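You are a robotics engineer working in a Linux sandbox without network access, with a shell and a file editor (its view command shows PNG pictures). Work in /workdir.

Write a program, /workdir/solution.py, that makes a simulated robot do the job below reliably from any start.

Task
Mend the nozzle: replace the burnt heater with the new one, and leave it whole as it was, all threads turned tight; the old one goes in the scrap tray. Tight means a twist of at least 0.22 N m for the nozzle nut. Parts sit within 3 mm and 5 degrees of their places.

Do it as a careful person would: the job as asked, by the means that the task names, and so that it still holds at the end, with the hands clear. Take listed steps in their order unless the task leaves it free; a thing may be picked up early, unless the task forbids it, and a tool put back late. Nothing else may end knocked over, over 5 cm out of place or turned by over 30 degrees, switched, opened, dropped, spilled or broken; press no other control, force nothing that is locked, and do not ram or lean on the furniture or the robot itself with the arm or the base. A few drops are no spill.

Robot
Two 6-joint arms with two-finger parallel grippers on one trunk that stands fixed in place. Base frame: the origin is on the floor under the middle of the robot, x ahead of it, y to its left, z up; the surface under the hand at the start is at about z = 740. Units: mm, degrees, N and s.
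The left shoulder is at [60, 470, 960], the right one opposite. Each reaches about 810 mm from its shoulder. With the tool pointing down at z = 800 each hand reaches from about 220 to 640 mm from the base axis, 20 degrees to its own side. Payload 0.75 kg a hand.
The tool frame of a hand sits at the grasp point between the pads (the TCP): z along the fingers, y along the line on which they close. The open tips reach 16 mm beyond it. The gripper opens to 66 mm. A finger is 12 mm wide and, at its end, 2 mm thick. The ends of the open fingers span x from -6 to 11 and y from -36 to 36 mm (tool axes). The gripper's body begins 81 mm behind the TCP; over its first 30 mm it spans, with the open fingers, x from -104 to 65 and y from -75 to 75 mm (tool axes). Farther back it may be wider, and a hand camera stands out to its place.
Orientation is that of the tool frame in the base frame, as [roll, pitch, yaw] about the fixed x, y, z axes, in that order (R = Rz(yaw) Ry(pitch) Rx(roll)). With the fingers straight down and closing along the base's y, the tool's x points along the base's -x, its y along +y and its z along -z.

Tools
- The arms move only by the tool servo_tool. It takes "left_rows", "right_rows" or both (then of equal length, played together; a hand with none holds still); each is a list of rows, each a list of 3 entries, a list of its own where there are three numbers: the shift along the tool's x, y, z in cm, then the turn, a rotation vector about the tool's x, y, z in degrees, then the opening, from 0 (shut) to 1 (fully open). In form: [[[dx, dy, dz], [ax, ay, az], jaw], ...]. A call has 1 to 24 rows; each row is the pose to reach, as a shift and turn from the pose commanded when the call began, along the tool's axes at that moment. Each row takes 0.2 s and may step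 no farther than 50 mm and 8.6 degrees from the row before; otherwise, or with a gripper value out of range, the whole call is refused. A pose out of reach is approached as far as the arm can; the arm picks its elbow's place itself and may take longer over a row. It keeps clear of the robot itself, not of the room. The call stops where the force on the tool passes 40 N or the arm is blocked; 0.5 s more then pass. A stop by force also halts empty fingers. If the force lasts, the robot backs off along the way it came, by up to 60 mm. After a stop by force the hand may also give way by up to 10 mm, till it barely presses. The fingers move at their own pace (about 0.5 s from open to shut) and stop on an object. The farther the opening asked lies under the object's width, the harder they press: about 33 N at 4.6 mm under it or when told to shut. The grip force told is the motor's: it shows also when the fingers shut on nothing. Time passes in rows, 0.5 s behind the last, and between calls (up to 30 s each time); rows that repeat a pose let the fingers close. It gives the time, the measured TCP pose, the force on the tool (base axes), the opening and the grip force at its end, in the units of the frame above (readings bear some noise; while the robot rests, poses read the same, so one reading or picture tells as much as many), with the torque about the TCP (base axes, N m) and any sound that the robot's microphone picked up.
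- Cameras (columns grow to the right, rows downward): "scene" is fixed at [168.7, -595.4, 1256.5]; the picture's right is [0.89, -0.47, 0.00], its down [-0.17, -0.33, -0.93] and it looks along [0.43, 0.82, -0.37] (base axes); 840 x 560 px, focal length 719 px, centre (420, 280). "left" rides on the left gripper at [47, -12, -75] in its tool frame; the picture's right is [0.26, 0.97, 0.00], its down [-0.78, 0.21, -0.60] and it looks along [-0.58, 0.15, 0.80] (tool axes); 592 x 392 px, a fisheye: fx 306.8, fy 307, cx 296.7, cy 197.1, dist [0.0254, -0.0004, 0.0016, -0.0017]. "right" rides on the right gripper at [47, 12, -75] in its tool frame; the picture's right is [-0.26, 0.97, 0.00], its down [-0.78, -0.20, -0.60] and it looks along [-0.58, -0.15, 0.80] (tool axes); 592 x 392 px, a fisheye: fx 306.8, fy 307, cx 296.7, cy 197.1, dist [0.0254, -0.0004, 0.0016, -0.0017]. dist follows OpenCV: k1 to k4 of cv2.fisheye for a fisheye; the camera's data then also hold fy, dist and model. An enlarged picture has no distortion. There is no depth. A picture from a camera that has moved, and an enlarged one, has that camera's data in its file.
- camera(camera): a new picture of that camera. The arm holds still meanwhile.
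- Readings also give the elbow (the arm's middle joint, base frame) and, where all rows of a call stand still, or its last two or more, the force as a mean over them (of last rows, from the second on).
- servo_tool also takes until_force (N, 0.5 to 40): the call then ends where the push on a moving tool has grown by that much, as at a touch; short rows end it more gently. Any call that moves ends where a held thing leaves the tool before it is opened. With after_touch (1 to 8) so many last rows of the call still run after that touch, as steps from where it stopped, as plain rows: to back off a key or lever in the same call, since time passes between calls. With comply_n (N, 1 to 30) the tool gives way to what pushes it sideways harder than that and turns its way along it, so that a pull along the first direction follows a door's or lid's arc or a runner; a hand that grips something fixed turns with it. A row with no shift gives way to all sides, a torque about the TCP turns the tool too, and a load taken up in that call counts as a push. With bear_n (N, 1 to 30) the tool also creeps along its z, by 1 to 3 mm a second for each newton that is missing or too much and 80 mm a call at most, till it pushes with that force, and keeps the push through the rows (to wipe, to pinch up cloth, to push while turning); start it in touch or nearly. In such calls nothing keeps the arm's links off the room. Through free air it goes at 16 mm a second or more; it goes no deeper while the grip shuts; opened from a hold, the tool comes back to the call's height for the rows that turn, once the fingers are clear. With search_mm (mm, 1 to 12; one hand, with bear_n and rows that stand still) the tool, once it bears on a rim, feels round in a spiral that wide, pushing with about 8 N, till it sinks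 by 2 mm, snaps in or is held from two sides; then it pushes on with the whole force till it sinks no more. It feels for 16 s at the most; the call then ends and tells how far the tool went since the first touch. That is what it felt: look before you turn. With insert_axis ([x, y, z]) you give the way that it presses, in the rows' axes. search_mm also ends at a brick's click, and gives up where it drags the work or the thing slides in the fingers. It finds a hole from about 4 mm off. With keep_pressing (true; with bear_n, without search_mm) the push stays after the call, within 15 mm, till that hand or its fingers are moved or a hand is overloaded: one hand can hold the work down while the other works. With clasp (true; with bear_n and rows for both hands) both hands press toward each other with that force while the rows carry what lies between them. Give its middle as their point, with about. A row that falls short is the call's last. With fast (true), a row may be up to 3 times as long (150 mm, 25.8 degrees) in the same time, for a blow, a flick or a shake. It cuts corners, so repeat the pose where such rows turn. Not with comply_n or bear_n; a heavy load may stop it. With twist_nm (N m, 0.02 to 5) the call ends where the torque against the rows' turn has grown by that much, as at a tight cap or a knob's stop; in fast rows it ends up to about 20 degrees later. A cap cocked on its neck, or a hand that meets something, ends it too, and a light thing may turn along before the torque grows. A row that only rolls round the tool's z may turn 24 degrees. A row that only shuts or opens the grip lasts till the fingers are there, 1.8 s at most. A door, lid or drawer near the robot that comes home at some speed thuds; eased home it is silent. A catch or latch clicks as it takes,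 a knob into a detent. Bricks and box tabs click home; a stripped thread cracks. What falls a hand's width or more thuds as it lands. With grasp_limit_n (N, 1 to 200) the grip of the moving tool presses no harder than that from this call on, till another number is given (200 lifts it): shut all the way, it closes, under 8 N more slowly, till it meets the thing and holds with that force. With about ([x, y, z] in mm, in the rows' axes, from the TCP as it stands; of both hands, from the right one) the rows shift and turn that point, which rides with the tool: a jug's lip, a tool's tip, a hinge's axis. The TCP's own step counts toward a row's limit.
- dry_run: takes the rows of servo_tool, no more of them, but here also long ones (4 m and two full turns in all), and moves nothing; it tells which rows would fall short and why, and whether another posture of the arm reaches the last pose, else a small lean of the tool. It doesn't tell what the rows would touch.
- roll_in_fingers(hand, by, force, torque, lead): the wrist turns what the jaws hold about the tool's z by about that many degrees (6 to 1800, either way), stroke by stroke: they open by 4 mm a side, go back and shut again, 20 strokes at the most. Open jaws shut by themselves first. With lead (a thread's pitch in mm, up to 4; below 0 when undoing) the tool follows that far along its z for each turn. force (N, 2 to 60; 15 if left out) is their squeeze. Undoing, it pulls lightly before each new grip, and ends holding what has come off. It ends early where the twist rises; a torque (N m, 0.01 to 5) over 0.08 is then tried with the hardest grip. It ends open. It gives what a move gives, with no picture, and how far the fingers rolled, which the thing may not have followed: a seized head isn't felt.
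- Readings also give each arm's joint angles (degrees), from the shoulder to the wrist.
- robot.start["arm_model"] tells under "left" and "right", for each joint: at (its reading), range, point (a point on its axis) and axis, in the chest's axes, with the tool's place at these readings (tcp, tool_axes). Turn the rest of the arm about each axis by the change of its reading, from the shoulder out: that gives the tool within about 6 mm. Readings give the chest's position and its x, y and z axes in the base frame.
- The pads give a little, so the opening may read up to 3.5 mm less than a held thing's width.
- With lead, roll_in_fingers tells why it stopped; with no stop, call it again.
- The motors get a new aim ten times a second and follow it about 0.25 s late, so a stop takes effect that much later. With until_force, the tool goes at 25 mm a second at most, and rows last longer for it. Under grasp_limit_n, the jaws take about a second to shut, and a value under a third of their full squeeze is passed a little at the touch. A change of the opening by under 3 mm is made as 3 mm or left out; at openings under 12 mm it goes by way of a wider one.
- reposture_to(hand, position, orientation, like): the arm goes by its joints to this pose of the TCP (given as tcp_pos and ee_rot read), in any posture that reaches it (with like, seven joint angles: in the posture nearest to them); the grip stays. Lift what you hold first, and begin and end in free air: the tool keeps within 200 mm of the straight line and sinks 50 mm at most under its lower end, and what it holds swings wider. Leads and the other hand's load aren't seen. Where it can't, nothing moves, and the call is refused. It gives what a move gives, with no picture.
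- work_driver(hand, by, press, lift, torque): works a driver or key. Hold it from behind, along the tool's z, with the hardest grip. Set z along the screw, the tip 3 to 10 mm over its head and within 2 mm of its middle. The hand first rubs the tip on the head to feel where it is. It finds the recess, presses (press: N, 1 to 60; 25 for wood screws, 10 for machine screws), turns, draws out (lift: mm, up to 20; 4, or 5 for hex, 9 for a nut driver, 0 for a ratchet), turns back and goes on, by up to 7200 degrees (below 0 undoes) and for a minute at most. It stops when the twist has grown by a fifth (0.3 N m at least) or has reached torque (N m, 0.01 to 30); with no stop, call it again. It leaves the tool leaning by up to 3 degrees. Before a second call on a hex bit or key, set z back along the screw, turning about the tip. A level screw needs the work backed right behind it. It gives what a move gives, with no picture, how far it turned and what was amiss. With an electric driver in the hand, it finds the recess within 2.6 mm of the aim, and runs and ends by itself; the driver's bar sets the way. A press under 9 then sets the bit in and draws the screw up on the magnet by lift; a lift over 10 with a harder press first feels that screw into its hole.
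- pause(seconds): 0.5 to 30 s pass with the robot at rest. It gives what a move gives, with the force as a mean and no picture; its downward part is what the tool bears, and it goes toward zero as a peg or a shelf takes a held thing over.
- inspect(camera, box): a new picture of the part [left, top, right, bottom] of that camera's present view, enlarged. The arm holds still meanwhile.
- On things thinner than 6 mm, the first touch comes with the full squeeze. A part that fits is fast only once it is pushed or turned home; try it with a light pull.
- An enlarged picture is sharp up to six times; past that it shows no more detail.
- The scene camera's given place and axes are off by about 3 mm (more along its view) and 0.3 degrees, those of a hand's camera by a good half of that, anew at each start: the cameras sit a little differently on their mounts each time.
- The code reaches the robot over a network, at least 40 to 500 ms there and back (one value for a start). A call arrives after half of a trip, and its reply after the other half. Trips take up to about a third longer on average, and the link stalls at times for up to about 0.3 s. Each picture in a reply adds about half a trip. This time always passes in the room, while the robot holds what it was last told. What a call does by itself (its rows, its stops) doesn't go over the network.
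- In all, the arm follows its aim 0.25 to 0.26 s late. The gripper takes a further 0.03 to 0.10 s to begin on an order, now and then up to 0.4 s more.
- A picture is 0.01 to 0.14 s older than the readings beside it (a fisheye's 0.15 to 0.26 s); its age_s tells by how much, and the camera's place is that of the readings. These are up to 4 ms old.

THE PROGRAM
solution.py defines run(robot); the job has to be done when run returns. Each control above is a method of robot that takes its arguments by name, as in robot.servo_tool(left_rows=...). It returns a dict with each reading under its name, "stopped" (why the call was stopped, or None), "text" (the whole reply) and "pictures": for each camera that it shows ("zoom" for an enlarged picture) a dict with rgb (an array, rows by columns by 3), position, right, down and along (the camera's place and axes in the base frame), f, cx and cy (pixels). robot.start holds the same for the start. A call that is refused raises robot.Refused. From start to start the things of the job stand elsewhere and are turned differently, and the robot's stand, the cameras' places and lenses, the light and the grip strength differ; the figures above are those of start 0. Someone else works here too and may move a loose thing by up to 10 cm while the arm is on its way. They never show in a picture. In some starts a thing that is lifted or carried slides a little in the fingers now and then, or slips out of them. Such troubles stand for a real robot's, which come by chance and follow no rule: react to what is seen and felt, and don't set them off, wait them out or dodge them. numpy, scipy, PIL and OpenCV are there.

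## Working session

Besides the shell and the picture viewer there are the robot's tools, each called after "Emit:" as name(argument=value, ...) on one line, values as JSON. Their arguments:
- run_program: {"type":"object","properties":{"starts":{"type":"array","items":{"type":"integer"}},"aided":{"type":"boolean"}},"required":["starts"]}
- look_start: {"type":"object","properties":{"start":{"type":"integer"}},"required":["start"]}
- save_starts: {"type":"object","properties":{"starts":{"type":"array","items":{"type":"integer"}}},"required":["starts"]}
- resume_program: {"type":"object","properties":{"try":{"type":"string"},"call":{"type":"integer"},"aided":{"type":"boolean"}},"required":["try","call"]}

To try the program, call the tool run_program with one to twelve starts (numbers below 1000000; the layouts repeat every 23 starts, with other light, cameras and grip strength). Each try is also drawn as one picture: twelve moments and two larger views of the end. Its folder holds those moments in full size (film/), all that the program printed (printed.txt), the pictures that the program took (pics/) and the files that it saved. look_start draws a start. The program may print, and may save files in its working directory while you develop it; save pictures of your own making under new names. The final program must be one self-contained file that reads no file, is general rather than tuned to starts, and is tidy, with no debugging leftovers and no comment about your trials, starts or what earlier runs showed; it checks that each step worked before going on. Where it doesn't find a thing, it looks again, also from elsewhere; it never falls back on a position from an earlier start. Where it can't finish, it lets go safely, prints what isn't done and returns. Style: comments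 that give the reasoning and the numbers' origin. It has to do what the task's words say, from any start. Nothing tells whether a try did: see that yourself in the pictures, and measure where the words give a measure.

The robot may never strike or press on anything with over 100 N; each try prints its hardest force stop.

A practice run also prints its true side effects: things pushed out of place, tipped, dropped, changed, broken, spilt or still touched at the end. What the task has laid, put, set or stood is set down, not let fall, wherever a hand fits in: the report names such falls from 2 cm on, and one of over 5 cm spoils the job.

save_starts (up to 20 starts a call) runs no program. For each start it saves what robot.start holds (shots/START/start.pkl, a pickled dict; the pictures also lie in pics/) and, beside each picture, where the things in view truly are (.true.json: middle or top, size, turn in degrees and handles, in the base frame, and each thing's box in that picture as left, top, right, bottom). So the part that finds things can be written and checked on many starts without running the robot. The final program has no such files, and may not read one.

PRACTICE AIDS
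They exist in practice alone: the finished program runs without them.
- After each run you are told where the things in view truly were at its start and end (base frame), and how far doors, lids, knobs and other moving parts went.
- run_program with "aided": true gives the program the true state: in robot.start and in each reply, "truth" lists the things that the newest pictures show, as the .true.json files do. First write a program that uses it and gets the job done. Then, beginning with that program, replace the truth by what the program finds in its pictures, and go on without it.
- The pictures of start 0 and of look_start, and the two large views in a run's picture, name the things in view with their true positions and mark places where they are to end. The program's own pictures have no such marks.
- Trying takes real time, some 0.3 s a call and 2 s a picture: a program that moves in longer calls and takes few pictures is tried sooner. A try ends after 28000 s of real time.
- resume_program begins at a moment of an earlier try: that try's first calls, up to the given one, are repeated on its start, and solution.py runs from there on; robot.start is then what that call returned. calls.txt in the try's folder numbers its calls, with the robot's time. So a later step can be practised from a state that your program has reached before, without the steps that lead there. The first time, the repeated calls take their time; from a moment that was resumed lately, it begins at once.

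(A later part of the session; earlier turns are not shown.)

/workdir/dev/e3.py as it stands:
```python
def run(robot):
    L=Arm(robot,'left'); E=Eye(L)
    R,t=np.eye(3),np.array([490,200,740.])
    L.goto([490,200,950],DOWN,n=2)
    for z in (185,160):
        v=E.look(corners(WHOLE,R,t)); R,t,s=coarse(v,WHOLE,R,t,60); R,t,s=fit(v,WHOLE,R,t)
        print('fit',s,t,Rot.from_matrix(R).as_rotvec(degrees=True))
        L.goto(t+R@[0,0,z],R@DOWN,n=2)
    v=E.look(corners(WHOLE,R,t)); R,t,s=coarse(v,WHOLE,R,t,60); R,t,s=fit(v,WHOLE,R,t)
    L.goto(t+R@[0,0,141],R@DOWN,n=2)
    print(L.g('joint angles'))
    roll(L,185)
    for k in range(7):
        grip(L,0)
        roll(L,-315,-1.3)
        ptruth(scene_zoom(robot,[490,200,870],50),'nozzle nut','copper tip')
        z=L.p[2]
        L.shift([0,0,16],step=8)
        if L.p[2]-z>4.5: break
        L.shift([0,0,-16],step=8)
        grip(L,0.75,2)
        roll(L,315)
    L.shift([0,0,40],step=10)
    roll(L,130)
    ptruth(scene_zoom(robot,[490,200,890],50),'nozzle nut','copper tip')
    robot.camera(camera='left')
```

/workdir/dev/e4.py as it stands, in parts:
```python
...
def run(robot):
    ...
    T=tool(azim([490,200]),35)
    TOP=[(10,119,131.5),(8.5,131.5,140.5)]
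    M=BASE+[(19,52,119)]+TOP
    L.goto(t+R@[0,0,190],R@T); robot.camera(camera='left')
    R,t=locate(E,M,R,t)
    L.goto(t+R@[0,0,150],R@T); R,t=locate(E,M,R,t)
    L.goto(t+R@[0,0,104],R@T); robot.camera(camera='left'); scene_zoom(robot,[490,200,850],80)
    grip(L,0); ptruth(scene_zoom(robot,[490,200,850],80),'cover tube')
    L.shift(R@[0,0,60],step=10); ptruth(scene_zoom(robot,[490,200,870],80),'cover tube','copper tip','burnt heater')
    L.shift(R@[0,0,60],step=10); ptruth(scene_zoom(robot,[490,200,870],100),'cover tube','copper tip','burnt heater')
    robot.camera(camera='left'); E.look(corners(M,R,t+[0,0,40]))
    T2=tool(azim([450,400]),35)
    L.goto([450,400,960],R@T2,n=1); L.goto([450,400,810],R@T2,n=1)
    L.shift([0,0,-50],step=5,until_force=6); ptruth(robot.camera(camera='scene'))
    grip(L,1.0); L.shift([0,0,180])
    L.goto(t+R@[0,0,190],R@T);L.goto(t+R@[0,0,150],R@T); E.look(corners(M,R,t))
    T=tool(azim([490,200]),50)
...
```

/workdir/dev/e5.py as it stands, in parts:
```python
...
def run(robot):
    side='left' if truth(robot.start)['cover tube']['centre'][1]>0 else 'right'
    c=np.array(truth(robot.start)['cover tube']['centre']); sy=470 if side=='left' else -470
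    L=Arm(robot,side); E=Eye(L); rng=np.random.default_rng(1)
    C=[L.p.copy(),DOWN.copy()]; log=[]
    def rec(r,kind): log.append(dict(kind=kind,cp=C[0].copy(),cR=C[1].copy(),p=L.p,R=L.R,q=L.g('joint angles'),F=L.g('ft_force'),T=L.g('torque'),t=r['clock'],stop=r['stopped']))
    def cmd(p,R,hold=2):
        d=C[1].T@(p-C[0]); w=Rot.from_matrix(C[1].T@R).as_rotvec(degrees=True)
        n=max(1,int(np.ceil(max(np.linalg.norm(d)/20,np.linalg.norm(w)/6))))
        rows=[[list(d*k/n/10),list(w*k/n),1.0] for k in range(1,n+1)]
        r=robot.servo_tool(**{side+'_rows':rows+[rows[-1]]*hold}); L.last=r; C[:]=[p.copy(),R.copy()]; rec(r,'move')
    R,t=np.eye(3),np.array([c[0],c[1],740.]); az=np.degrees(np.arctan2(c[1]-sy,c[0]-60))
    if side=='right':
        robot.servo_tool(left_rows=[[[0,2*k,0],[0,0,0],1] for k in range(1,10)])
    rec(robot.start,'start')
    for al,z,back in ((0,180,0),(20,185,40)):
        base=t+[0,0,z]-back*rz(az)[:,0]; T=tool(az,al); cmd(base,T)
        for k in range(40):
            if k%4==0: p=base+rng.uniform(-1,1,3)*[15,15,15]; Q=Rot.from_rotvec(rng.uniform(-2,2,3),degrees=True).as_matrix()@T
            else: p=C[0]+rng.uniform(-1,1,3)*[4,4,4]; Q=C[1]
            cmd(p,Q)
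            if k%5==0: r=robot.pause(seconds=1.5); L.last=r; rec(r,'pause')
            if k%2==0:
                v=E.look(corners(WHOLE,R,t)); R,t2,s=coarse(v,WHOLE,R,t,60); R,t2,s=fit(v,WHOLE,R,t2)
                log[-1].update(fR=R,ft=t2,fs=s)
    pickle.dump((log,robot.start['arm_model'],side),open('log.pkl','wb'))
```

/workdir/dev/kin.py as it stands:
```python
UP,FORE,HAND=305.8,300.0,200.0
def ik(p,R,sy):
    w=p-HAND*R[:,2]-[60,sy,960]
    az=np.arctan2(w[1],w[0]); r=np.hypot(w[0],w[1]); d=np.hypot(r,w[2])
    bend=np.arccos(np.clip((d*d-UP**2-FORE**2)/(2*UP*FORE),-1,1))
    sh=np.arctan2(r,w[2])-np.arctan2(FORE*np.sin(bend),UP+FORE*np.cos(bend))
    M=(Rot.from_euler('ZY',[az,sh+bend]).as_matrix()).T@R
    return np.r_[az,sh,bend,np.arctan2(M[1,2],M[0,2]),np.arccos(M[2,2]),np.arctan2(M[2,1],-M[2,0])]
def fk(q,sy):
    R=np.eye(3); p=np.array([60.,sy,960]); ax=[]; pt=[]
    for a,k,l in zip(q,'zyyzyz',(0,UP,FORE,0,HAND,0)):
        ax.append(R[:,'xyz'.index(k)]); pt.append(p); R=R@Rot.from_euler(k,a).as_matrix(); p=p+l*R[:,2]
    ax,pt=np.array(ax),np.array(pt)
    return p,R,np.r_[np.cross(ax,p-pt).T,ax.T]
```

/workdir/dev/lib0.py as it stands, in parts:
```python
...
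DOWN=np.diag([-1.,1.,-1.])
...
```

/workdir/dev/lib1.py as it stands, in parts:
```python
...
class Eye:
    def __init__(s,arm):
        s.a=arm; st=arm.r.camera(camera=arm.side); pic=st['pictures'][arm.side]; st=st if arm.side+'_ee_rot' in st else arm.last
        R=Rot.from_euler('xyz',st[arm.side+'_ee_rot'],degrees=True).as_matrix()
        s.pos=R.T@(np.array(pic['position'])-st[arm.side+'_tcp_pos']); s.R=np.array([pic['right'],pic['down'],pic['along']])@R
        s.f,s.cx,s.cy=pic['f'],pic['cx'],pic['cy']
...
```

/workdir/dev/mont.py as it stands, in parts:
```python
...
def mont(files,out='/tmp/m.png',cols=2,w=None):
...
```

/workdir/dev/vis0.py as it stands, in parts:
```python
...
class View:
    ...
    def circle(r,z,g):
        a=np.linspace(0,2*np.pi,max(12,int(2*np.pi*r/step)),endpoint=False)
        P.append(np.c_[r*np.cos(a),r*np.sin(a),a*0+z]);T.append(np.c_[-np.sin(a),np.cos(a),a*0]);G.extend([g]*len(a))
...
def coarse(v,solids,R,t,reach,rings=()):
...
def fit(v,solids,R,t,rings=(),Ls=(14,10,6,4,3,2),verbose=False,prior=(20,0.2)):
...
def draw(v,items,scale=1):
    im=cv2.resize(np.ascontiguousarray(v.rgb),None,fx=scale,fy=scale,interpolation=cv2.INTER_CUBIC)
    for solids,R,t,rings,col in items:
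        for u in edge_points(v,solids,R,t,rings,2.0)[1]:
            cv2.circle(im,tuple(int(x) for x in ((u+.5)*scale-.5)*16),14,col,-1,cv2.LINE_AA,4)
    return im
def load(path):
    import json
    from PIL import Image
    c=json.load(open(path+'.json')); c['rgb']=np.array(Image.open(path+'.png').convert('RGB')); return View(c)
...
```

View /tmp/l0.png

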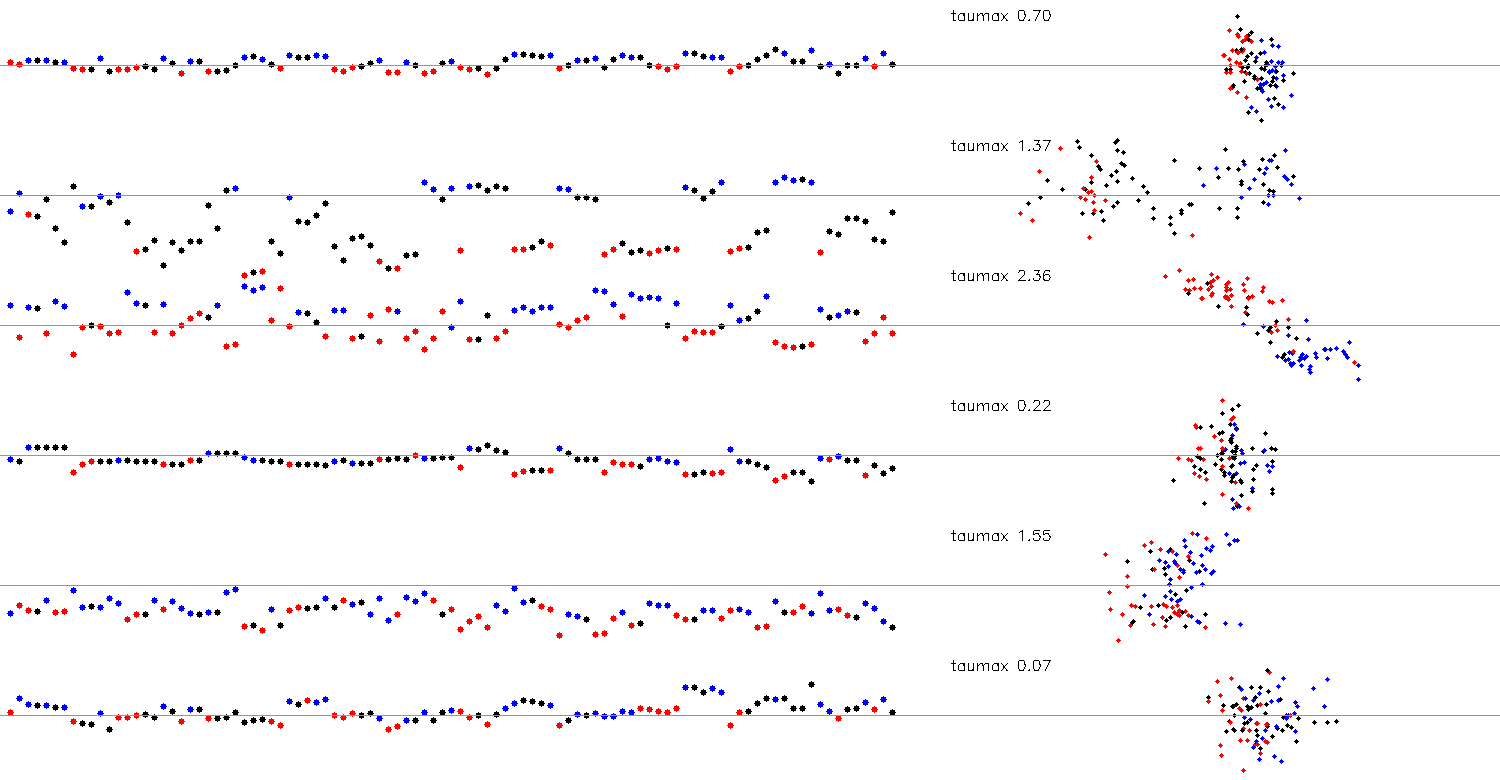

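```bash
cd /workdir; cat > /tmp/a.py <<'EOF'
exec(open('dev/lib0.py').read());exec(open('dev/kin.py').read())
for s in (0,7,5):
    log,am,side=pickle.load(open(f'runs/007_start{s}/log.pkl','rb')); sy=470 if side=='left' else -470
    print('start',s)
    Q=log[0]['R']@DOWN.T; p0=log[0]['p']
    for i,e in enumerate(log):
        q=ik(e['p'],e['R'],sy); qc=ik(p0+Q@(e['cp']-p0),Q@e['cR'],sy)
        e['qq']=np.degrees(q); e['lag']=np.degrees(qc-q)
    for j in range(6):
        lag=np.array([e['lag'][j] for e in log]); dq=np.diff([e['qq'][j] for e in log],prepend=0); mv=np.array([e['kind']=='move' for e in log])
        a=lag[(dq>.15)&mv];b=lag[(dq<-.15)&mv]
        print(j,'pos %.2f %.2f  neg %.2f %.2f'%(np.median(a),a.std(),np.median(b),b.std()), 'pause drift',np.abs(dq[1:][~mv[1:]]).mean().round(2))
    if s!=7:
      for e in log:
        if 'fR' in e and e['kind']: print(e['kind'][0],'%.2f'%e['fs'],e['ft']+e['fR']@[0,0,140],Rot.from_matrix(e['fR']).as_rotvec(degrees=True),'lag',e['lag'])
EOF
python3 /tmp/a.py | awk 'NR<52 || NR%2==0 || /pos/'
```

```text
start 0
0 pos 0.22 0.10  neg -0.12 0.07 pause drift 0.02
1 pos 0.46 0.13  neg -1.46 0.19 pause drift 0.04
2 pos 0.42 0.21  neg -0.45 0.25 pause drift 0.08
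3 pos -0.08 0.14  neg -0.40 0.15 pause drift 0.03
4 pos 0.09 0.21  neg -0.26 0.24 pause drift 0.06
5 pos 0.29 0.23  neg -0.06 0.16 pause drift 0.04
p 0.61 [490.52 200.   879.24] [-0.94  0.35  2.92] lag [ 0.12 -0.34  0.37  0.25 -0.2   0.28]
m 0.61 [490.23 200.28 878.43] [-0.9   0.43  2.9 ] lag [ 0.07 -0.71  0.56  0.24 -0.22  0.23]
m 0.61 [489.52 200.18 879.1 ] [-1.    0.45  2.88] lag [-0.11  0.53 -0.96 -0.49  0.4  -0.18]
m 0.62 [489.82 200.1  878.77] [-1.03  0.48  2.87] lag [ 0.17  0.24 -0.16 -0.18 -0.09  0.03]
m 0.63 [489.51 199.74 878.59] [-0.97  0.42  2.81] lag [-0.13  0.29 -0.35 -0.15  0.03 -0.06]
p 0.61 [489.53 200.47 878.56] [-0.91  0.4   2.85] lag [-0.05 -1.26  0.4  -0.18 -0.27  0.02]
m 0.64 [490.06 200.04 879.14] [-0.84  0.49  2.88] lag [ 0.18 -1.72  0.43 -0.24 -0.14  0.22]
m 0.64 [489.97 199.72 879.01] [-0.88  0.47  2.85] lag [-0.24 -1.27 -0.18 -0.24 -0.09 -0.21]
m 0.62 [489.11 200.45 878.62] [-0.94  0.43  2.82] lag [-0.19 -0.    0.07  0.03 -0.24 -0.1 ]
m 0.62 [489.34 200.37 878.53] [-0.94  0.42  2.81] lag [-0.17  0.43 -0.76  0.02  0.35 -0.07]
p 0.59 [490.25 200.71 878.59] [-0.89  0.25  2.89] lag [ 0.24 -1.91  0.81 -0.16 -0.58 -0.17]
m 0.60 [490.52 200.45 878.46] [-0.92  0.23  2.89] lag [ 0.01 -1.02 -0.05 -0.16 -0.12 -0.19]
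m 0.64 [489.72 199.83 878.88] [-1.    0.51  2.86] lag [ 0.28  0.2  -0.16 -0.26 -0.17  0.36]
m 0.64 [489.57 199.97 878.85] [-0.99  0.5   2.89] lag [ 0.26 -0.31 -0.04 -0.26 -0.08  0.35]
m 0.60 [490.06 200.45 879.  ] [-0.94  0.3   2.92] lag [-0.13 -1.2   0.32 -0.17 -0.1  -0.  ]
p 0.57 [489.76 200.44 878.96] [-0.9   0.18  3.08] lag [-0.05 -0.91 -0.42 -0.26  0.04  0.01]
m 0.56 [490.4  199.92 879.62] [-0.94  0.12  3.36] lag [ 0.12 -1.59 -0.63 -0.1   0.19 -0.1 ]
m 0.63 [490.43 200.05 879.25] [-0.86  0.41  2.91] lag [-0.21 -1.82  0.24 -0.08 -0.26 -0.34]
m 0.59 [490.21 198.94 879.03] [-0.94  0.35  2.79] lag [-0.26  0.67 -0.87 -0.06  0.34  0.07]
m 0.58 [490.21 199.24 878.92] [-0.96  0.37  2.78] lag [ 0.04  0.19  0.23 -0.06 -0.29  0.06]
p 0.58 [491.15 201.32 879.27] [-1.41  0.74  3.22] lag [-0.1   0.46 -0.55  0.13 -0.22  0.02]
m 0.57 [490.92 201.17 879.11] [-1.47  0.75  3.2 ] lag [-0.09  0.43 -0.52  0.11  0.08  0.06]
m 0.60 [491.2  201.78 878.79] [-1.3   0.8   3.21] lag [ 0.28 -1.35  0.2  -0.5   0.61  0.29]
m 0.60 [491.16 202.19 878.92] [-1.27  0.81  3.22] lag [ 0.23 -1.12  0.31 -0.4   0.09  0.29]
m 0.59 [491.37 201.66 879.3 ] [-1.4   0.79  3.24] lag [-0.1   0.35 -0.1   0.17 -0.76 -0.24]
p 0.58 [491.25 201.31 879.17] [-1.47  0.76  3.2 ] lag [ 0.12  0.1   0.08 -0.14 -0.3   0.01]
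m 0.58 [491.52 202.1  879.23] [-1.35  0.84  3.29] lag [-0.08 -1.52  0.79 -0.48 -0.69 -0.06]
m 0.58 [491.62 201.98 879.28] [-1.33  0.85  3.29] lag [ 0.26 -1.21  0.09 -0.23 -0.09  0.06]
m 0.59 [492.24 202.53 879.42] [-1.3   0.75  3.27] lag [-0.02 -1.49  0.6  -0.12  0.2   0.16]
m 0.58 [492.01 202.63 879.61] [-1.28  0.74  3.23] lag [-0.13 -1.33 -0.21 -0.18  0.14  0.1 ]
p 0.58 [491.4  202.05 879.22] [-1.36  0.9   3.31] lag [ 0.33  0.3  -0.32 -0.49 -0.32  0.72]
m 0.58 [491.16 201.77 879.43] [-1.4   0.87  3.27] lag [ 0.22  0.27 -0.35 -0.47 -0.05  0.68]
m 0.57 [491.52 203.18 878.99] [-1.28  0.87  3.32] lag [-0.18 -1.46  0.42  0.12 -0.02 -0.27]
m 0.56 [491.28 203.24 879.08] [-1.33  0.88  3.3 ] lag [ 0.16 -0.92  0.26 -0.31 -0.53  0.36]
m 0.57 [490.73 202.72 878.64] [-1.4   0.93  3.27] lag [ 0.43  0.53 -0.61 -0.72  0.2   0.45]
p 0.59 [490.85 202.77 878.73] [-1.39  0.92  3.27] lag [ 0.1   0.59 -0.71 -0.5   0.04  0.18]
m 0.58 [491.07 202.41 878.98] [-1.31  0.82  3.27] lag [-0.04 -1.47  0.28 -0.12  0.45  0.35]
m 0.58 [491.46 202.9  879.09] [-1.28  0.83  3.29] lag [-0.24 -0.96  0.14 -0.08 -0.01 -0.07]
m 0.60 [491.9  200.93 879.75] [-1.31  0.66  3.23] lag [ 0.18 -0.53 -0.67 -0.51  0.16  0.32]
m 0.61 [491.5  201.   879.51] [-1.3   0.69  3.21] lag [ 0.31 -1.1   0.01 -0.46 -0.35  0.41]
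start 7
0 pos 0.15 0.09  neg -0.08 0.09 pause drift 0.01
1 pos 0.40 0.13  neg -1.80 0.29 pause drift 0.04
2 pos 0.61 0.20  neg -0.22 0.18 pause drift 0.1
3 pos 0.04 0.17  neg -0.20 0.17 pause drift 0.02
4 pos -0.10 0.12  neg -0.38 0.17 pause drift 0.06
5 pos 0.27 0.16  neg -0.06 0.15 pause drift 0.04
0 pos 0.08 0.08  neg -0.18 0.07 pause drift 0.02
1 pos 0.04 0.56  neg -1.96 0.35 pause drift 0.06
2 pos 0.49 0.45  neg -0.10 0.94 pause drift 0.12
3 pos 0.27 0.13  neg 0.08 0.20 pause drift 0.02
4 pos -0.21 0.53  neg -0.36 0.27 pause drift 0.08
5 pos 0.08 0.25  neg -0.16 0.24 pause drift 0.04
p 0.61 [489.61 102.05 880.88] [-0.89  2.5   1.06] lag [-0.04 -1.68  0.37  0.44 -0.46 -0.05]
m 0.63 [488.65 101.99 880.08] [-0.9   2.64  0.82] lag [-0.22 -0.62  1.64 -0.05 -1.19 -0.51]
m 0.64 [488.33 102.45 880.27] [-0.9   2.62  0.59] lag [-0.15 -1.07  2.37  0.3  -1.31 -0.07]
m 0.65 [489.4  101.91 880.67] [-0.92  2.61  0.77] lag [ 0.03 -1.87  0.11  0.13 -0.35  0.13]
m 0.63 [488.27 102.34 880.1 ] [-0.93  2.61  0.59] lag [-0.25 -0.56  1.19  0.18 -0.51 -0.13]
p 0.59 [489.12 102.38 879.75] [-0.93  2.44  0.86] lag [ 0.11 -2.13  0.33  0.15 -0.05 -0.12]
m 0.65 [488.76 102.31 880.41] [-0.89  2.65  0.75] lag [ 0.11 -0.36  0.69  0.14 -0.91  0.04]
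m 0.60 [489.88 102.41 880.37] [-0.85  2.6   1.06] lag [-0.15 -2.1   0.52  0.27 -0.15 -0.19]
m 0.64 [489.48 102.03 881.01] [-0.91  2.6   0.9 ] lag [ 0.08 -2.08  0.32  0.09 -0.13  0.22]
m 0.61 [488.   101.48 880.59] [-0.9   2.6   0.64] lag [-0.13 -0.52  1.25  0.17 -0.8   0.29]
p 0.57 [490.65 102.9  878.64] [-0.66  2.52  1.74] lag [-0.03  0.41 -0.1   0.04 -0.52  0.18]
m 0.60 [490.43 102.62 878.28] [-0.7   2.63  1.54] lag [ 0.2  -1.64  0.37 -0.28  0.14  0.5 ]
m 0.58 [491.06 103.2  878.43] [-0.62  2.62  1.75] lag [-0.15  0.4  -0.49  0.47 -0.35 -0.32]
m 0.58 [491.09 103.09 878.37] [-0.63  2.64  1.74] lag [-0.15 -1.69  0.45  0.1  -0.45 -0.24]
m 0.59 [491.47 103.09 878.42] [-0.58  2.59  1.74] lag [-0.15 -1.46  0.07  0.27  0.33 -0.43]
p 0.59 [491.02 103.11 878.56] [-0.66  2.68  1.67] lag [ 0.05  0.29 -0.1   0.1  -0.53 -0.11]
m 0.57 [491.74 104.01 878.03] [-0.57  2.7   1.85] lag [-0.32 -1.52  0.41  0.54 -0.01 -0.63]
m 0.57 [491.18 103.61 877.68] [-0.63  2.66  1.72] lag [ 0.31  0.51 -0.43 -0.46 -0.06  0.28]
m 0.58 [491.7  104.   877.59] [-0.6   2.74  1.77] lag [-0.01 -1.42  0.1   0.11  0.19  0.3 ]
m 0.60 [490.54 102.17 878.77] [-0.7   2.6   1.59] lag [ 0.15 -0.8  -0.36  0.08 -0.18  0.16]
```

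```bash
cd /workdir; cat > /tmp/a.py <<'EOF'
exec(open('dev/lib0.py').read());exec(open('dev/vis0.py').read())
import sys; sys.path.insert(0,'dev'); from mont import mont
BASE=[(45,70,0,12),(30,35,12,30),(25,30,42),(22,42,52)]
TOP=[(10,117,131.5),(8.5,131.5,140.5),(5,140.5,144)]
ims=[]
for p,M,crop in [('runs/006_start0/pics/112_zoom',BASE+[(10.75,52,117)]+TOP,(40,1120,540,1060)),('runs/006_start0/pics/102_zoom',BASE+[(15,52,114),(10.75,114,117)]+TOP,(0,1080,100,1100))]:
    v=load(p); R,t=np.eye(3),np.array([490,200,740.])
    if '102' in p: R,t=Rot.from_rotvec([-1.8,1.2,3],degrees=True).as_matrix(),np.array([488.4,198.4,739.1])
    R,t,s=coarse(v,M,R,t,40)
    R,t,s=fit(v,M,R,t,prior=(20,0.003) if '112' in p else (20,.2)); print(s,t,Rot.from_matrix(R).as_rotvec(degrees=True), v.f/np.linalg.norm(t+[0,0,120]-v.pos))
    im=draw(v,[(M,R,t,(),(0,255,0))],2)
    ims.append(im[crop[0]:crop[1],crop[2]:crop[3]])
mont([np.hstack(ims)])
EOF
python3 /tmp/a.py
```

```text
0.4677321064254973 [484.48 206.19 739.03] [-0.25  0.53  0.63] 4.330697898955852
0.5050855807859937 [488.23 198.48 739.51] [-1.8   1.17  3.04] 4.219310429955549
```

View /tmp/m.png

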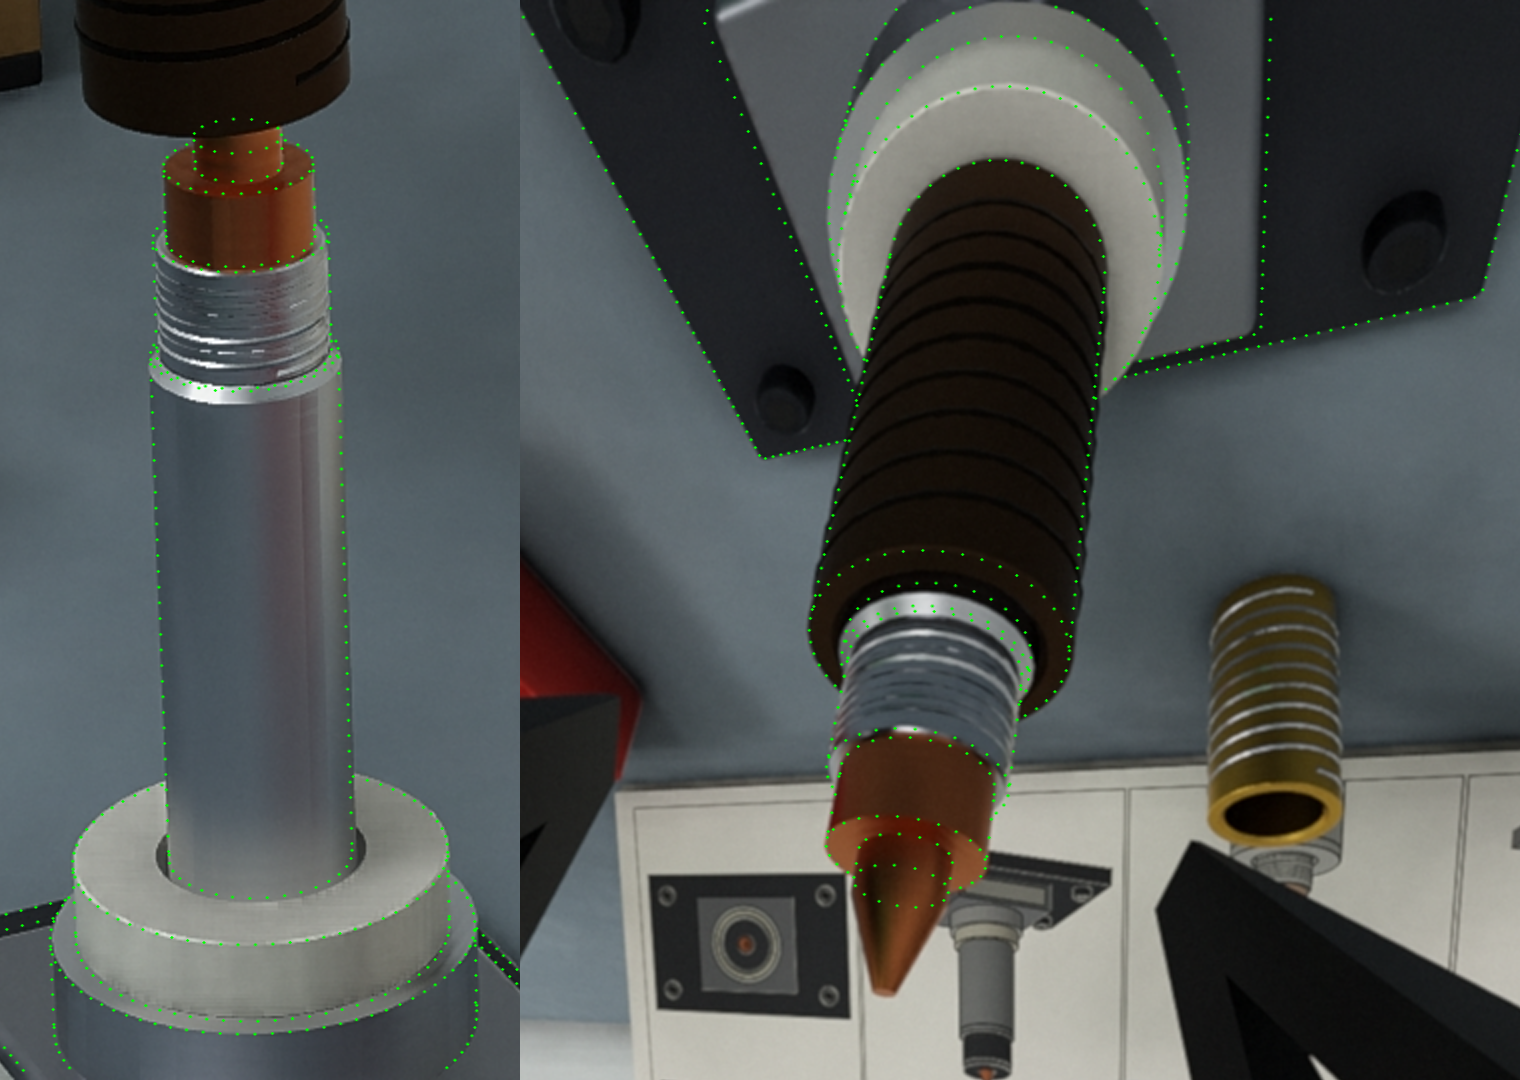

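```bash
mkdir -p /workdir/src; cd /workdir; cat > src/a_geometry.py <<'EOF'
"""Replace the burnt heater of the hot-runner nozzle.

The nozzle is a stack on a bolted post: ring, heater, cover tube, copper tip, nut.
The tip's collar (17 mm) is slimmer than the thread (20 mm) that heater and cover must
pass anyway, so the tip stays in its seat.  The order is: nut off, cover off, old heater
to the tray, new heater on, cover on, nut on and tight.

The arms are soft and read some millimetres and degrees wrong, while the fits leave about
1 mm.  So every part is measured by fitting its known outline to a picture, the bolted
base serves as the yardstick for the arm, and the joints' friction is offset in each move.

Units: mm, N, N m; angles in degrees unless a name says otherwise.
"""
import cv2
import numpy as np
from scipy.spatial.transform import Rotation

TABLE = 740.0  # height of the work top, from the robot's description
X, Y, Z = np.eye(3)


class Trouble(Exception):
    """A step could not be done; the text says which."""


# ---------------------------------------------------------------- poses

def turn(axis, degrees):
    """Rotation matrix about a unit axis."""
    return Rotation.from_rotvec(np.radians(degrees) * np.asarray(axis, float)).as_matrix()


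def rotvec(matrix):
    """Rotation vector of a matrix, in degrees."""
    return Rotation.from_matrix(matrix).as_rotvec(degrees=True)


def swing(a, b):
    """The smallest rotation that takes unit vector a to unit vector b."""
    normal = np.cross(a, b)
    size = np.linalg.norm(normal)
    if size < 1e-9:
        return np.eye(3) if a @ b > 0 else turn(X, 180)
    return turn(normal / size, np.degrees(np.arctan2(size, a @ b)))


def bearing(vector):
    """Direction of a vector seen from above."""
    return np.degrees(np.arctan2(vector[1], vector[0]))


def angle_between(a, b):
    return np.degrees(np.arccos(np.clip(a @ b, -1, 1)))


class Pose:
    """A rigid frame: origin p, axes in the columns of R."""

    def __init__(self, p, R=None):
        self.p = np.array(p, float)
        self.R = np.eye(3) if R is None else np.array(R, float)

    def __matmul__(self, other):
        return Pose(self(other.p), self.R @ other.R)

    def __call__(self, points):
        return np.asarray(points, float) @ self.R.T + self.p

    def inverse(self):
        return Pose(-self.R.T @ self.p, self.R.T)

    def shifted(self, step):
        return Pose(self.p + step, self.R)

    def turned(self, rotation, about):
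        return Pose(about + rotation @ (self.p - about), rotation @ self.R)

    def towards(self, other, share):
        step = Rotation.from_rotvec(share * rotvec(other.R @ self.R.T), degrees=True)
        return Pose(self.p + share * (other.p - self.p), step.as_matrix() @ self.R)

    @property
    def axis(self):
        return self.R[:, 2]


# ---------------------------------------------------------------- shapes

class Solid:
    """An upright cylinder (half = radius) or box (half = two half widths) on a shape's axis.

    trust weighs its edges in a fit; colour names the test that its surface should pass.
    """

    def __init__(self, half, low, high, trust=1.0, colour=None):
        self.round = np.isscalar(half)
        self.half = np.array([half, half] if self.round else half, float)
        self.low, self.high, self.trust, self.colour = low, high, trust, colour

    def hides(self, points, eye):
        """Which of the points have this solid between themselves and the eye."""
        skin = 0.15  # points on the solid's own surface must stay visible
        way = eye - points
        way = np.where(np.abs(way) < 1e-9, 1e-9, way)
        first = (np.r_[-self.half, self.low] + skin - points) / way
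        last = (np.r_[self.half, self.high] - skin - points) / way
        enter = np.maximum(np.minimum(first, last).max(1), 0)
        leave = np.minimum(np.maximum(first, last).min(1), 1)
        if self.round:
            a = (way[:, :2] ** 2).sum(1)
            b = (points[:, :2] * way[:, :2]).sum(1)
            c = (points[:, :2] ** 2).sum(1) - (self.half[0] - skin) ** 2
            root = np.sqrt(np.maximum(b * b - a * c, 0))
            enter, leave = np.maximum(enter, (-b - root) / a), np.minimum(leave, (root - b) / a)
        return enter < leave

    def distance(self, points):
        """Distance of points from the solid, negative inside."""
        if self.round:
            sides = [np.hypot(points[:, 0], points[:, 1]) - self.half[0]]
        else:
            sides = list((np.abs(points[:, :2]) - self.half).T)
        gaps = np.array(sides + [np.maximum(self.low - points[:, 2], points[:, 2] - self.high)])
        return np.linalg.norm(np.maximum(gaps, 0), axis=0) + np.minimum(gaps.max(0), 0)

    def corners(self):
        return np.array([[i * self.half[0], j * self.half[1], z] for z in (self.low, self.high)
                         for i, j in ((1, 1), (-1, 1), (-1, -1), (1, -1))])

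    def edges(self, eye, step):
        """Rims and side outlines as seen from the eye: a list of (points, tangents)."""
        if not self.round:
            c = self.corners()
            return [line_points(c[k + i], c[k + (i + 1) % 4], step) for k in (0, 4) for i in range(4)]
        radius, away = self.half[0], np.hypot(eye[0], eye[1])
        found = [circle_points(radius, z, step) for z in (self.low, self.high)]
        if away > 1.02 * radius:
            for side in (1, -1):
                foot = radius * turn(Z, bearing(eye) + side * np.degrees(np.arccos(radius / away))) @ X
                found.append(line_points(foot + self.low * Z, foot + self.high * Z, step))
        return found

    def surface(self, eye):
        """Some points on the faces that are turned to the eye."""
        if self.round:
            return np.array([self.half[0] * turn(Z, bearing(eye) + a) @ X + z * Z for a in (-45, 0, 45)
                             for z in np.linspace(self.low, self.high, 6)[1:-1]])
        return np.array([[i * self.half[0], j * self.half[1], self.high]
                         for i in (-0.8, 0, 0.8) for j in (-0.8, -0.4, 0, 0.4, 0.8)])


def line_points(a, b, step):
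    length = np.linalg.norm(b - a)
    count = max(1, int(length / step))
    return a + np.outer((np.arange(count) + 0.5) / count, b - a), np.tile((b - a) / length, (count, 1))


def circle_points(radius, z, step):
    a = np.linspace(0, 2 * np.pi, max(12, int(2 * np.pi * radius / step)), endpoint=False)
    return (np.c_[radius * np.cos(a), radius * np.sin(a), np.full(len(a), z)],
            np.c_[-np.sin(a), np.cos(a), np.zeros(len(a))])


class Shape:
    """Solids on one axis, origin at the foot; holes are (radius, z) rims in the end faces."""

    def __init__(self, name, solids, holes=()):
        self.name, self.solids, self.holes = name, solids, holes
        self.radius = max(s.half.max() for s in solids)
        self.height = max(s.high for s in solids)
        self.round = all(s.round for s in solids)

    def hides(self, points, eye):
        return np.any([s.hides(points, eye) for s in self.solids], axis=0)

    def outline(self, eye, step):
        """Visible edge points with their tangents and weights; all in the shape's frame."""
        pieces = [(p, t, s.trust) for s in self.solids for p, t in s.edges(eye, step)]
        pieces += [(*circle_points(radius, z, step), 0.5) for radius, z in self.holes]
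        points = np.concatenate([p for p, _, _ in pieces])
        tangents = np.concatenate([t for _, t, _ in pieces])
        weights = np.concatenate([np.full(len(p), w) for p, _, w in pieces])
        seen = ~self.hides(points, eye)
        return points[seen], tangents[seen], weights[seen]

    def swatches(self, eye):
        """(colour, visible surface points) for each solid with a telling colour."""
        patches = [(s.colour, s.surface(eye)) for s in self.solids if s.colour]
        return [(colour, points[~self.hides(points, eye)]) for colour, points in patches]

    def corners(self):
        return np.concatenate([s.corners() for s in self.solids])


# Sizes were measured in enlarged pictures.  Loose parts have up to 1 mm of play on the post
# and the block's edges are rounded, so their edges count for less in a fit of the base.
NEW_HEATER = Shape("new heater", [Solid(15.1, 0, 62, colour="brass")], [(12, 0), (12, 62)])
OLD_HEATER = Shape("burnt heater", [Solid(15.1, 0, 62, colour="dark")])
COVER = Shape("cover tube", [Solid(19, 0, 67, colour="steel")], [(16, 0), (11.3, 67)])
NUT = Shape("nozzle nut", [Solid(17, 0, 25, colour="dark")], [(10.2, 0), (6, 25)])
TRAY = Shape("scrap tray", [Solid((60, 80), 0, 35, colour="red")])

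# Heights on the nozzle, above the table.
RING_TOP, POST_TOP, THREAD_TOP, COLLAR_TOP, TIP_TOP = 52.0, 117.0, 131.5, 140.5, 155.0
NUT_SEAT = RING_TOP + COVER.height
PITCH, THREAD_TURNS = 1.5, 4.0
NUT_FREE = NUT_SEAT + PITCH * THREAD_TURNS
BASE = [Solid((45, 70), 0, 12, colour="dark"), Solid((30, 35), 12, 30, 0.2), Solid(25, 30, 42, 0.3),
        Solid(22, 42, RING_TOP, 0.2, "white"), Solid(11, RING_TOP, POST_TOP - 1.5),
        Solid(9.8, POST_TOP - 1.5, THREAD_TOP, 0.5), Solid(8.5, THREAD_TOP, COLLAR_TOP),
        Solid(5, COLLAR_TOP, 144, 0.2), Solid(2.5, 144, TIP_TOP - 2, 0.0)]


def nozzle_shape(stack):
    """The nozzle with the given parts on it; stack maps each part to the height of its foot."""
    parts = [Solid(s.radius, z, z + s.height, 1.0 if s is NUT else 0.2, s.solids[0].colour)
             for s, z in stack.items()]
    return Shape("nozzle", BASE + parts)


class Body:
    """A shape at a pose in the room."""

    def __init__(self, shape, pose):
        self.shape, self.pose = shape, pose

    @property
    def middle(self):
        return self.pose(Z * self.shape.height / 2)

    def hides(self, points, eye):
        back = self.pose.inverse()
        return self.shape.hides(back(points), back(eye))

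    def distance(self, points):
        local = self.pose.inverse()(points)
        return np.min([s.distance(local) for s in self.shape.solids], axis=0)

    def corners(self):
        return self.pose(self.shape.corners())

EOF
cat > src/b_vision.py <<'EOF'

# ---------------------------------------------------------------- pictures

class View:
    """A picture and its camera.  fix moves a hand camera from its read to its true place."""

    def __init__(self, picture, fix=None):
        self.rgb = np.ascontiguousarray(np.asarray(picture["rgb"])[..., :3])
        self.size = np.array(self.rgb.shape[1::-1])
        u, _, vt = np.linalg.svd(np.array([picture[k] for k in ("right", "down", "along")], float).T)
        self.pose = Pose(picture["position"], u @ vt)
        if fix is not None:
            self.pose = fix @ self.pose
        self.focal = np.array([picture["f"], picture.get("fy", picture["f"])], float)
        self.centre = np.array([picture["cx"], picture["cy"]], float) - 0.5
        self.fisheye = picture.get("dist") if picture.get("model") == "fisheye" else None
        # Logarithms make an edge equally strong in bright and dim light.
        self.log = cv2.GaussianBlur(np.log(self.rgb.astype(np.float32) + 20), (0, 0), 0.8)
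        self.blind = np.zeros(self.rgb.shape[:2], np.uint8)
        self.cache = {}

    def project(self, points):
        local = (np.asarray(points, float) - self.pose.p) @ self.pose.R
        flat, depth = local[..., :2], local[..., 2:]
        if self.fisheye is None:
            return self.centre + self.focal * flat / np.maximum(depth, 1.0)
        off = np.maximum(np.linalg.norm(flat, axis=-1, keepdims=True), 1e-9)
        theta = np.minimum(np.arctan2(off, depth), 1.5)
        bent = theta * (1 + sum(k * theta ** (2 * i + 2) for i, k in enumerate(self.fisheye)))
        return self.centre + self.focal * flat * bent / off

    def scale(self, point):
        """Pixels for one millimetre at this point."""
        return self.focal[0] / np.linalg.norm(point - self.pose.p)

    def mask(self, points):
        """Mark the convex hull of these points as covering the view."""
        pixels = np.clip(self.project(points), -20000, 20000).astype(np.int32)
        cv2.fillConvexPoly(self.blind, cv2.convexHull(pixels), 1)

    def pick(self, image, pixels, shrink=1):
        """Values of an image at pixels; the image may be smaller than the picture."""
        at = ((pixels + 0.5) / shrink).astype(int)
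        return image[np.clip(at[..., 1], 0, image.shape[0] - 1), np.clip(at[..., 0], 0, image.shape[1] - 1)]

    def shows(self, points, others=()):
        """Which points are in the frame and hidden neither by the fingers nor by other bodies."""
        pixels = self.project(points)
        seen = ((pixels > 2) & (pixels < self.size - 3)).all(-1) & (self.pick(self.blind, pixels) == 0)
        for body in others:
            seen &= ~body.hides(points.reshape(-1, 3), self.pose.p).reshape(seen.shape)
        return seen

    def edge_maps(self, shrink):
        """Edge strength (0 to 1) for eight edge directions, in a shrunk copy of the picture."""
        if shrink not in self.cache:
            small = cv2.resize(self.log, None, fx=1 / shrink, fy=1 / shrink, interpolation=cv2.INTER_AREA)
            gx, gy = cv2.Sobel(small, cv2.CV_32F, 1, 0) / 8, cv2.Sobel(small, cv2.CV_32F, 0, 1) / 8
            maps = []
            for a in np.arange(8) * np.pi / 8:
                across = np.linalg.norm(gy * np.cos(a) - gx * np.sin(a), axis=2)
                along = np.linalg.norm(gx * np.cos(a) + gy * np.sin(a), axis=2)
                edge = np.maximum(across - along - 0.005, 0)
                maps.append(cv2.GaussianBlur(edge / (edge + 0.04), (0, 0), 0.6))
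            self.cache[shrink] = np.array(maps)
        return self.cache[shrink]

    def colour_map(self, colour):
        """Where the picture has the named colour; wide limits leave room for light and cast."""
        if colour not in self.cache:
            r, g, b = cv2.GaussianBlur(self.rgb.astype(np.float32), (0, 0), 1.0).transpose(2, 0, 1) + 4
            light = (r + g + b) / 3
            bluish = (b > 1.08 * r) & (g > 1.03 * r) & (light > 45)
            table = np.median(light[bluish]) if bluish.mean() > 0.03 else np.median(light)
            tests = {"red": (r > 2.2 * g) & (r > 2.2 * b),
                     "brass": (r > 1.35 * b) & (g > 1.2 * b) & (g > 0.62 * r),
                     "dark": (light < 0.62 * table) & (r < 2.2 * g),
                     "white": light > 1.05 * table,
                     "steel": (light > 0.4 * table) & (r < 1.25 * b)}
            self.cache[colour] = tests[colour].astype(np.float32)
        return self.cache[colour]

    def profiles(self, pixels, along, reach):
        """Edge strength on a line across each outline point, from -reach to reach pixels."""
        across = np.c_[along[:, 1], -along[:, 0]]
        grid = (pixels[:, None, None] + np.arange(-reach - 1, reach + 2)[:, None, None] * across[:, None, None]
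                + np.array([-2, 0, 2])[:, None] * along[:, None, None])
        flat = grid.reshape(len(pixels), -1, 2).astype(np.float32)
        values = cv2.remap(self.log, flat[..., 0], flat[..., 1], cv2.INTER_LINEAR,
                           borderMode=cv2.BORDER_REPLICATE).reshape(grid.shape[:3] + (3,)).mean(2)
        return np.linalg.norm(values[:, 2:] - values[:, :-2], axis=2) / 2, across


def image_directions(view, points, tangents):
    along = view.project(points + 0.1 * tangents) - view.project(points)
    return along / (np.linalg.norm(along, axis=-1, keepdims=True) + 1e-12)


def rate_poses(view, shape, poses, spacing, others=()):
    """How well the picture bears out each of some like poses that lie `spacing` mm apart."""
    middle = poses[len(poses) // 2]
    eye = middle.inverse()(view.pose.p)
    points, tangents, weights = shape.outline(eye, max(2.5, shape.radius / 12))
    weights = np.sqrt(weights)
    turns, places = np.array([p.R for p in poses]), np.array([p.p for p in poses])

    def placed(local):
        return local @ turns.transpose(0, 2, 1) + places[:, None]

    along = image_directions(view, middle(points), tangents @ middle.R.T)
    direction = np.round(np.arctan2(along[:, 1], along[:, 0]) / np.pi * 8).astype(int) % 8
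    shrink = int(np.clip(round(0.55 * spacing * view.scale(middle(Z * shape.height / 2))), 1, 12))
    maps, world = view.edge_maps(shrink), placed(points)
    pixels, seen = view.project(world), view.shows(world, others) * weights
    strength = np.zeros(seen.shape)
    for k in range(8):
        strength[:, direction == k] = view.pick(maps[k], pixels[:, direction == k], shrink)
    # A body of which less than half shows can't earn full marks.
    rating = (strength * seen).sum(1) / np.maximum(seen.sum(1), 0.5 * weights.sum())
    for colour, patch in shape.swatches(eye):
        if len(patch):
            world = placed(patch)
            seen = view.shows(world, others)
            hits = (view.pick(view.colour_map(colour), view.project(world)) * seen).sum(1)
            rating *= 0.25 + 0.75 * np.minimum((hits + 0.3) / (0.6 * seen.sum(1) + 0.6), 1)
    return rating


def best_poses(view, shape, batches, spacing, others=(), keep=3):
    """The best pose of each of the best-rated batches of candidates."""
    found = []
    for poses in batches:
        rating = rate_poses(view, shape, poses, spacing, others)
        found.append((rating.max(), poses[rating.argmax()]))
    found.sort(key=lambda pair: -pair[0])
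    return [pose for _, pose in found[:keep]]


def refine(view, shape, pose, slack, others=(), leeway=(20.0, 12.0)):
    """Fit a pose that is within `slack` mm to the picture's edges.

    leeway (mm, degrees) holds the pose where the edges don't settle it; each may have three
    entries, for the room's axes.  Returns the pose and its support from 0 to 1.
    """
    start, pivot = pose, Z * shape.height / 2
    scale = view.scale(pose(pivot))
    stiffness = 1 / np.r_[np.broadcast_to(leeway[0], 3), np.radians(np.broadcast_to(leeway[1], 3))] ** 2
    first, last = max(slack * scale, 2.0), max(0.22 * scale, 1.0)
    for blur in np.geomspace(first, last, 5):
        points, tangents, weights = shape.outline(pose.inverse()(view.pose.p), max(0.8, 3 / scale))
        seen = view.shows(pose(points), others)
        share = weights[seen].sum() / weights.sum()
        if seen.sum() < 15:
            return start, 0.0
        points, tangents, weights = points[seen], tangents[seen], weights[seen]
        pixels, reach = view.project(pose(points)), int(3 * blur) + 2
        profile, across = view.profiles(pixels, image_directions(view, pose(points), tangents @ pose.R.T), reach)
        a, b, c = profile[:, :-2], profile[:, 1:-1], profile[:, 2:]
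        peak = (b > a) & (b >= c) & (b > 0.012)
        where = np.arange(1 - reach, reach) + np.where(peak, (a - c) / np.minimum(a - 2 * b + c, -1e-9) / 2, 0)
        strength = np.where(peak, b / (b + 0.04), 0)
        for _ in range(6):
            world = pose(points)
            now = view.project(world)
            gaps = where - ((now - pixels) * across).sum(1)[:, None]
            pull = strength * np.exp(-0.5 * (gaps / blur) ** 2)
            gap, match = gaps[np.arange(len(gaps)), pull.argmax(1)], pull.max(1)
            slope = np.stack([((view.project(world + 0.01 * e) - now) * across).sum(1) / 0.01 for e in (X, Y, Z)], 1)
            slope = np.c_[slope, np.cross(world - pose(pivot), slope)]
            weight = match * weights / blur ** 2
            drift = np.r_[pose(pivot) - start(pivot), np.radians(rotvec(pose.R @ start.R.T))]
            step = np.linalg.solve(slope.T @ (slope * weight[:, None]) + np.diag(stiffness),
                                   slope.T @ (weight * gap) - stiffness * drift)
            pose = pose.turned(Rotation.from_rotvec(step[3:]).as_matrix(), pose(pivot)).shifted(step[:3])
    return pose, float((match * weights).sum() / weights.sum() * min(1.0, share / 0.35))


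def colour_agreement(view, body, others=()):
    """The share of a body's visible surface that has the colour it should have."""
    hits = []
    for colour, patch in body.shape.swatches(body.pose.inverse()(view.pose.p)):
        world = body.pose(patch)
        if len(world) and view.shows(world, others).any():
            pixels = view.project(world[view.shows(world, others)])
            hits.append(view.pick(view.colour_map(colour), pixels).mean())
    return np.mean(hits) if hits else 0.5


def best_fit(view, shape, poses, slack, others=(), leeway=(20.0, 12.0)):
    """Refine several candidates; the winner as (body, support), support marked down for a wrong colour."""
    best = (None, 0.0)
    for guess in poses:
        pose, support = refine(view, shape, guess, slack, others, leeway)
        body = Body(shape, pose)
        support *= min(1.0, 0.3 + 1.4 * colour_agreement(view, body, others))
        if best[0] is None or support > best[1]:
            best = (body, support)
    return best


def table_batches(view, pose, reach, spacing, turns=(np.eye(3),), about=None):
    """Candidates up to `reach` mm around a pose, in tiles small enough to share one outline."""
    about = pose.p if about is None else about
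    tile = min(max(0.08 * np.linalg.norm(about - view.pose.p), 3 * spacing), 2 * np.max(reach))
    steps = spacing * np.arange(-np.ceil(tile / spacing / 2), np.ceil(tile / spacing / 2) + 1)
    grid = [np.array([x, y, 0]) for x in steps for y in steps]
    counts = np.ceil(2 * np.broadcast_to(reach, 2) / tile - 1e-6).astype(int)
    for i in range(counts[0]):
        for j in range(counts[1]):
            offset = tile * np.array([i - (counts[0] - 1) / 2, j - (counts[1] - 1) / 2, 0])
            pixel = view.project(about + offset)
            margin = view.scale(about + offset) * (tile + 40)
            if ((pixel > -margin) & (pixel < view.size + margin)).all():
                for rotation in turns:
                    turned = pose.turned(rotation, about)
                    yield [turned.shifted(offset + g) for g in grid]

EOF
cat > dev/dbg.py <<'EOF'
def draw(v,bodies,scale=1,others=()):
    im=v.rgb.copy(); im[v.blind>0]=(im[v.blind>0]*0.7+np.array([0,0,60])).astype(np.uint8)
    im=cv2.resize(im,None,fx=scale,fy=scale,interpolation=cv2.INTER_CUBIC)
    for k,b in enumerate(bodies):
        if b is None: continue
        P,T,W=b.shape.outline(b.pose.inverse()(v.pose.p),max(1.5,6/scale/v.scale(b.middle))); P=b.pose(P)
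        for u in v.project(P[v.shows(P,[o for o in list(bodies)+list(others) if o is not b and o is not None])]):
            cv2.circle(im,tuple(int(x) for x in ((u+.5)*scale-.5)*16),13,[(0,255,0),(255,0,255),(0,255,255),(255,255,0)][k%4],-1,cv2.LINE_AA,4)
    return im
def loadpic(path):
    import json
    from PIL import Image
    c=json.load(open(path+'.json')); c['rgb']=np.array(Image.open(path+'.png').convert('RGB')); return c
EOF
cat > /tmp/a.py <<'EOF'
for f in ('src/a_geometry.py','src/b_vision.py','dev/dbg.py'): exec(open(f).read())
import sys,pickle,json,time; sys.path.insert(0,'dev'); from mont import mont
np.set_printoptions(precision=1,suppress=True)
W=nozzle_shape({COVER:RING_TOP,NUT:NUT_SEAT}); STEM=Shape('stem',W.solids[2:])
for s in range(20):
    st=pickle.load(open(f'shots/{s}/start.pkl','rb')); v=View(st['pictures']['scene'])
    th={t['name']:t for c in ('scene','left','right') for t in json.load(open(f'shots/{s}/pics/000_{c}.true.json'))['things']}
    t0=time.time(); mid=Pose([500,0,TABLE])
    c=best_poses(v,STEM,table_batches(v,mid,(280,480),5),5,keep=4)
    c=[best_poses(v,W,table_batches(v,p,10,4,[turn(Z,a) for a in range(-90,90,10)]),4,keep=1)[0] for p in c]
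    fits=[best_fit(v,W,[p],3,leeway=((20,20,.3),(.05,.05,10))) for p in c]; b,sc=max(fits,key=lambda x:x[1]); t1=time.time()
    out=f"{s} noz {b.pose.p[:2]-th['cover tube']['centre'][:2]} yaw {rotvec(b.pose.R)[2]:.1f} {np.array([f[1]*100 for f in fits])} {t1-t0:.1f}s"
    c=best_poses(v,NEW_HEATER,table_batches(v,mid,(280,480),5),5,[b],keep=4)
    fits=[best_fit(v,NEW_HEATER,[p],3,[b],leeway=((20,20,.3),.05)) for p in c]; h,sc=max(fits,key=lambda x:x[1]); t2=time.time()
    out+=f" | heat {h.pose.p[:2]-th['new heater']['centre'][:2]} {np.array([f[1]*100 for f in fits])} {t2-t1:.1f}s"
    c=best_poses(v,TRAY,table_batches(v,mid,(280,560),12,[turn(Z,a) for a in range(-90,90,15)]),12,[b,h],keep=4)
    fits=[best_fit(v,TRAY,[p],7,[b,h],leeway=((20,20,.3),(.05,.05,10))) for p in c]; h,sc=max(fits,key=lambda x:x[1]); t3=time.time()
    out+=f" | tray {h.pose.p[:2]-th['cover tube']['centre'][:2]-[70,-240]} {rotvec(h.pose.R)[2]:.1f} {np.array([f[1]*100 for f in fits])} {t3-t2:.1f}s"
    print(out)
EOF
python3 /tmp/a.py
```

```text
Still running in the background as job /tmp/bash_jobs.1000/f5830415aaea (pid 1515).
```

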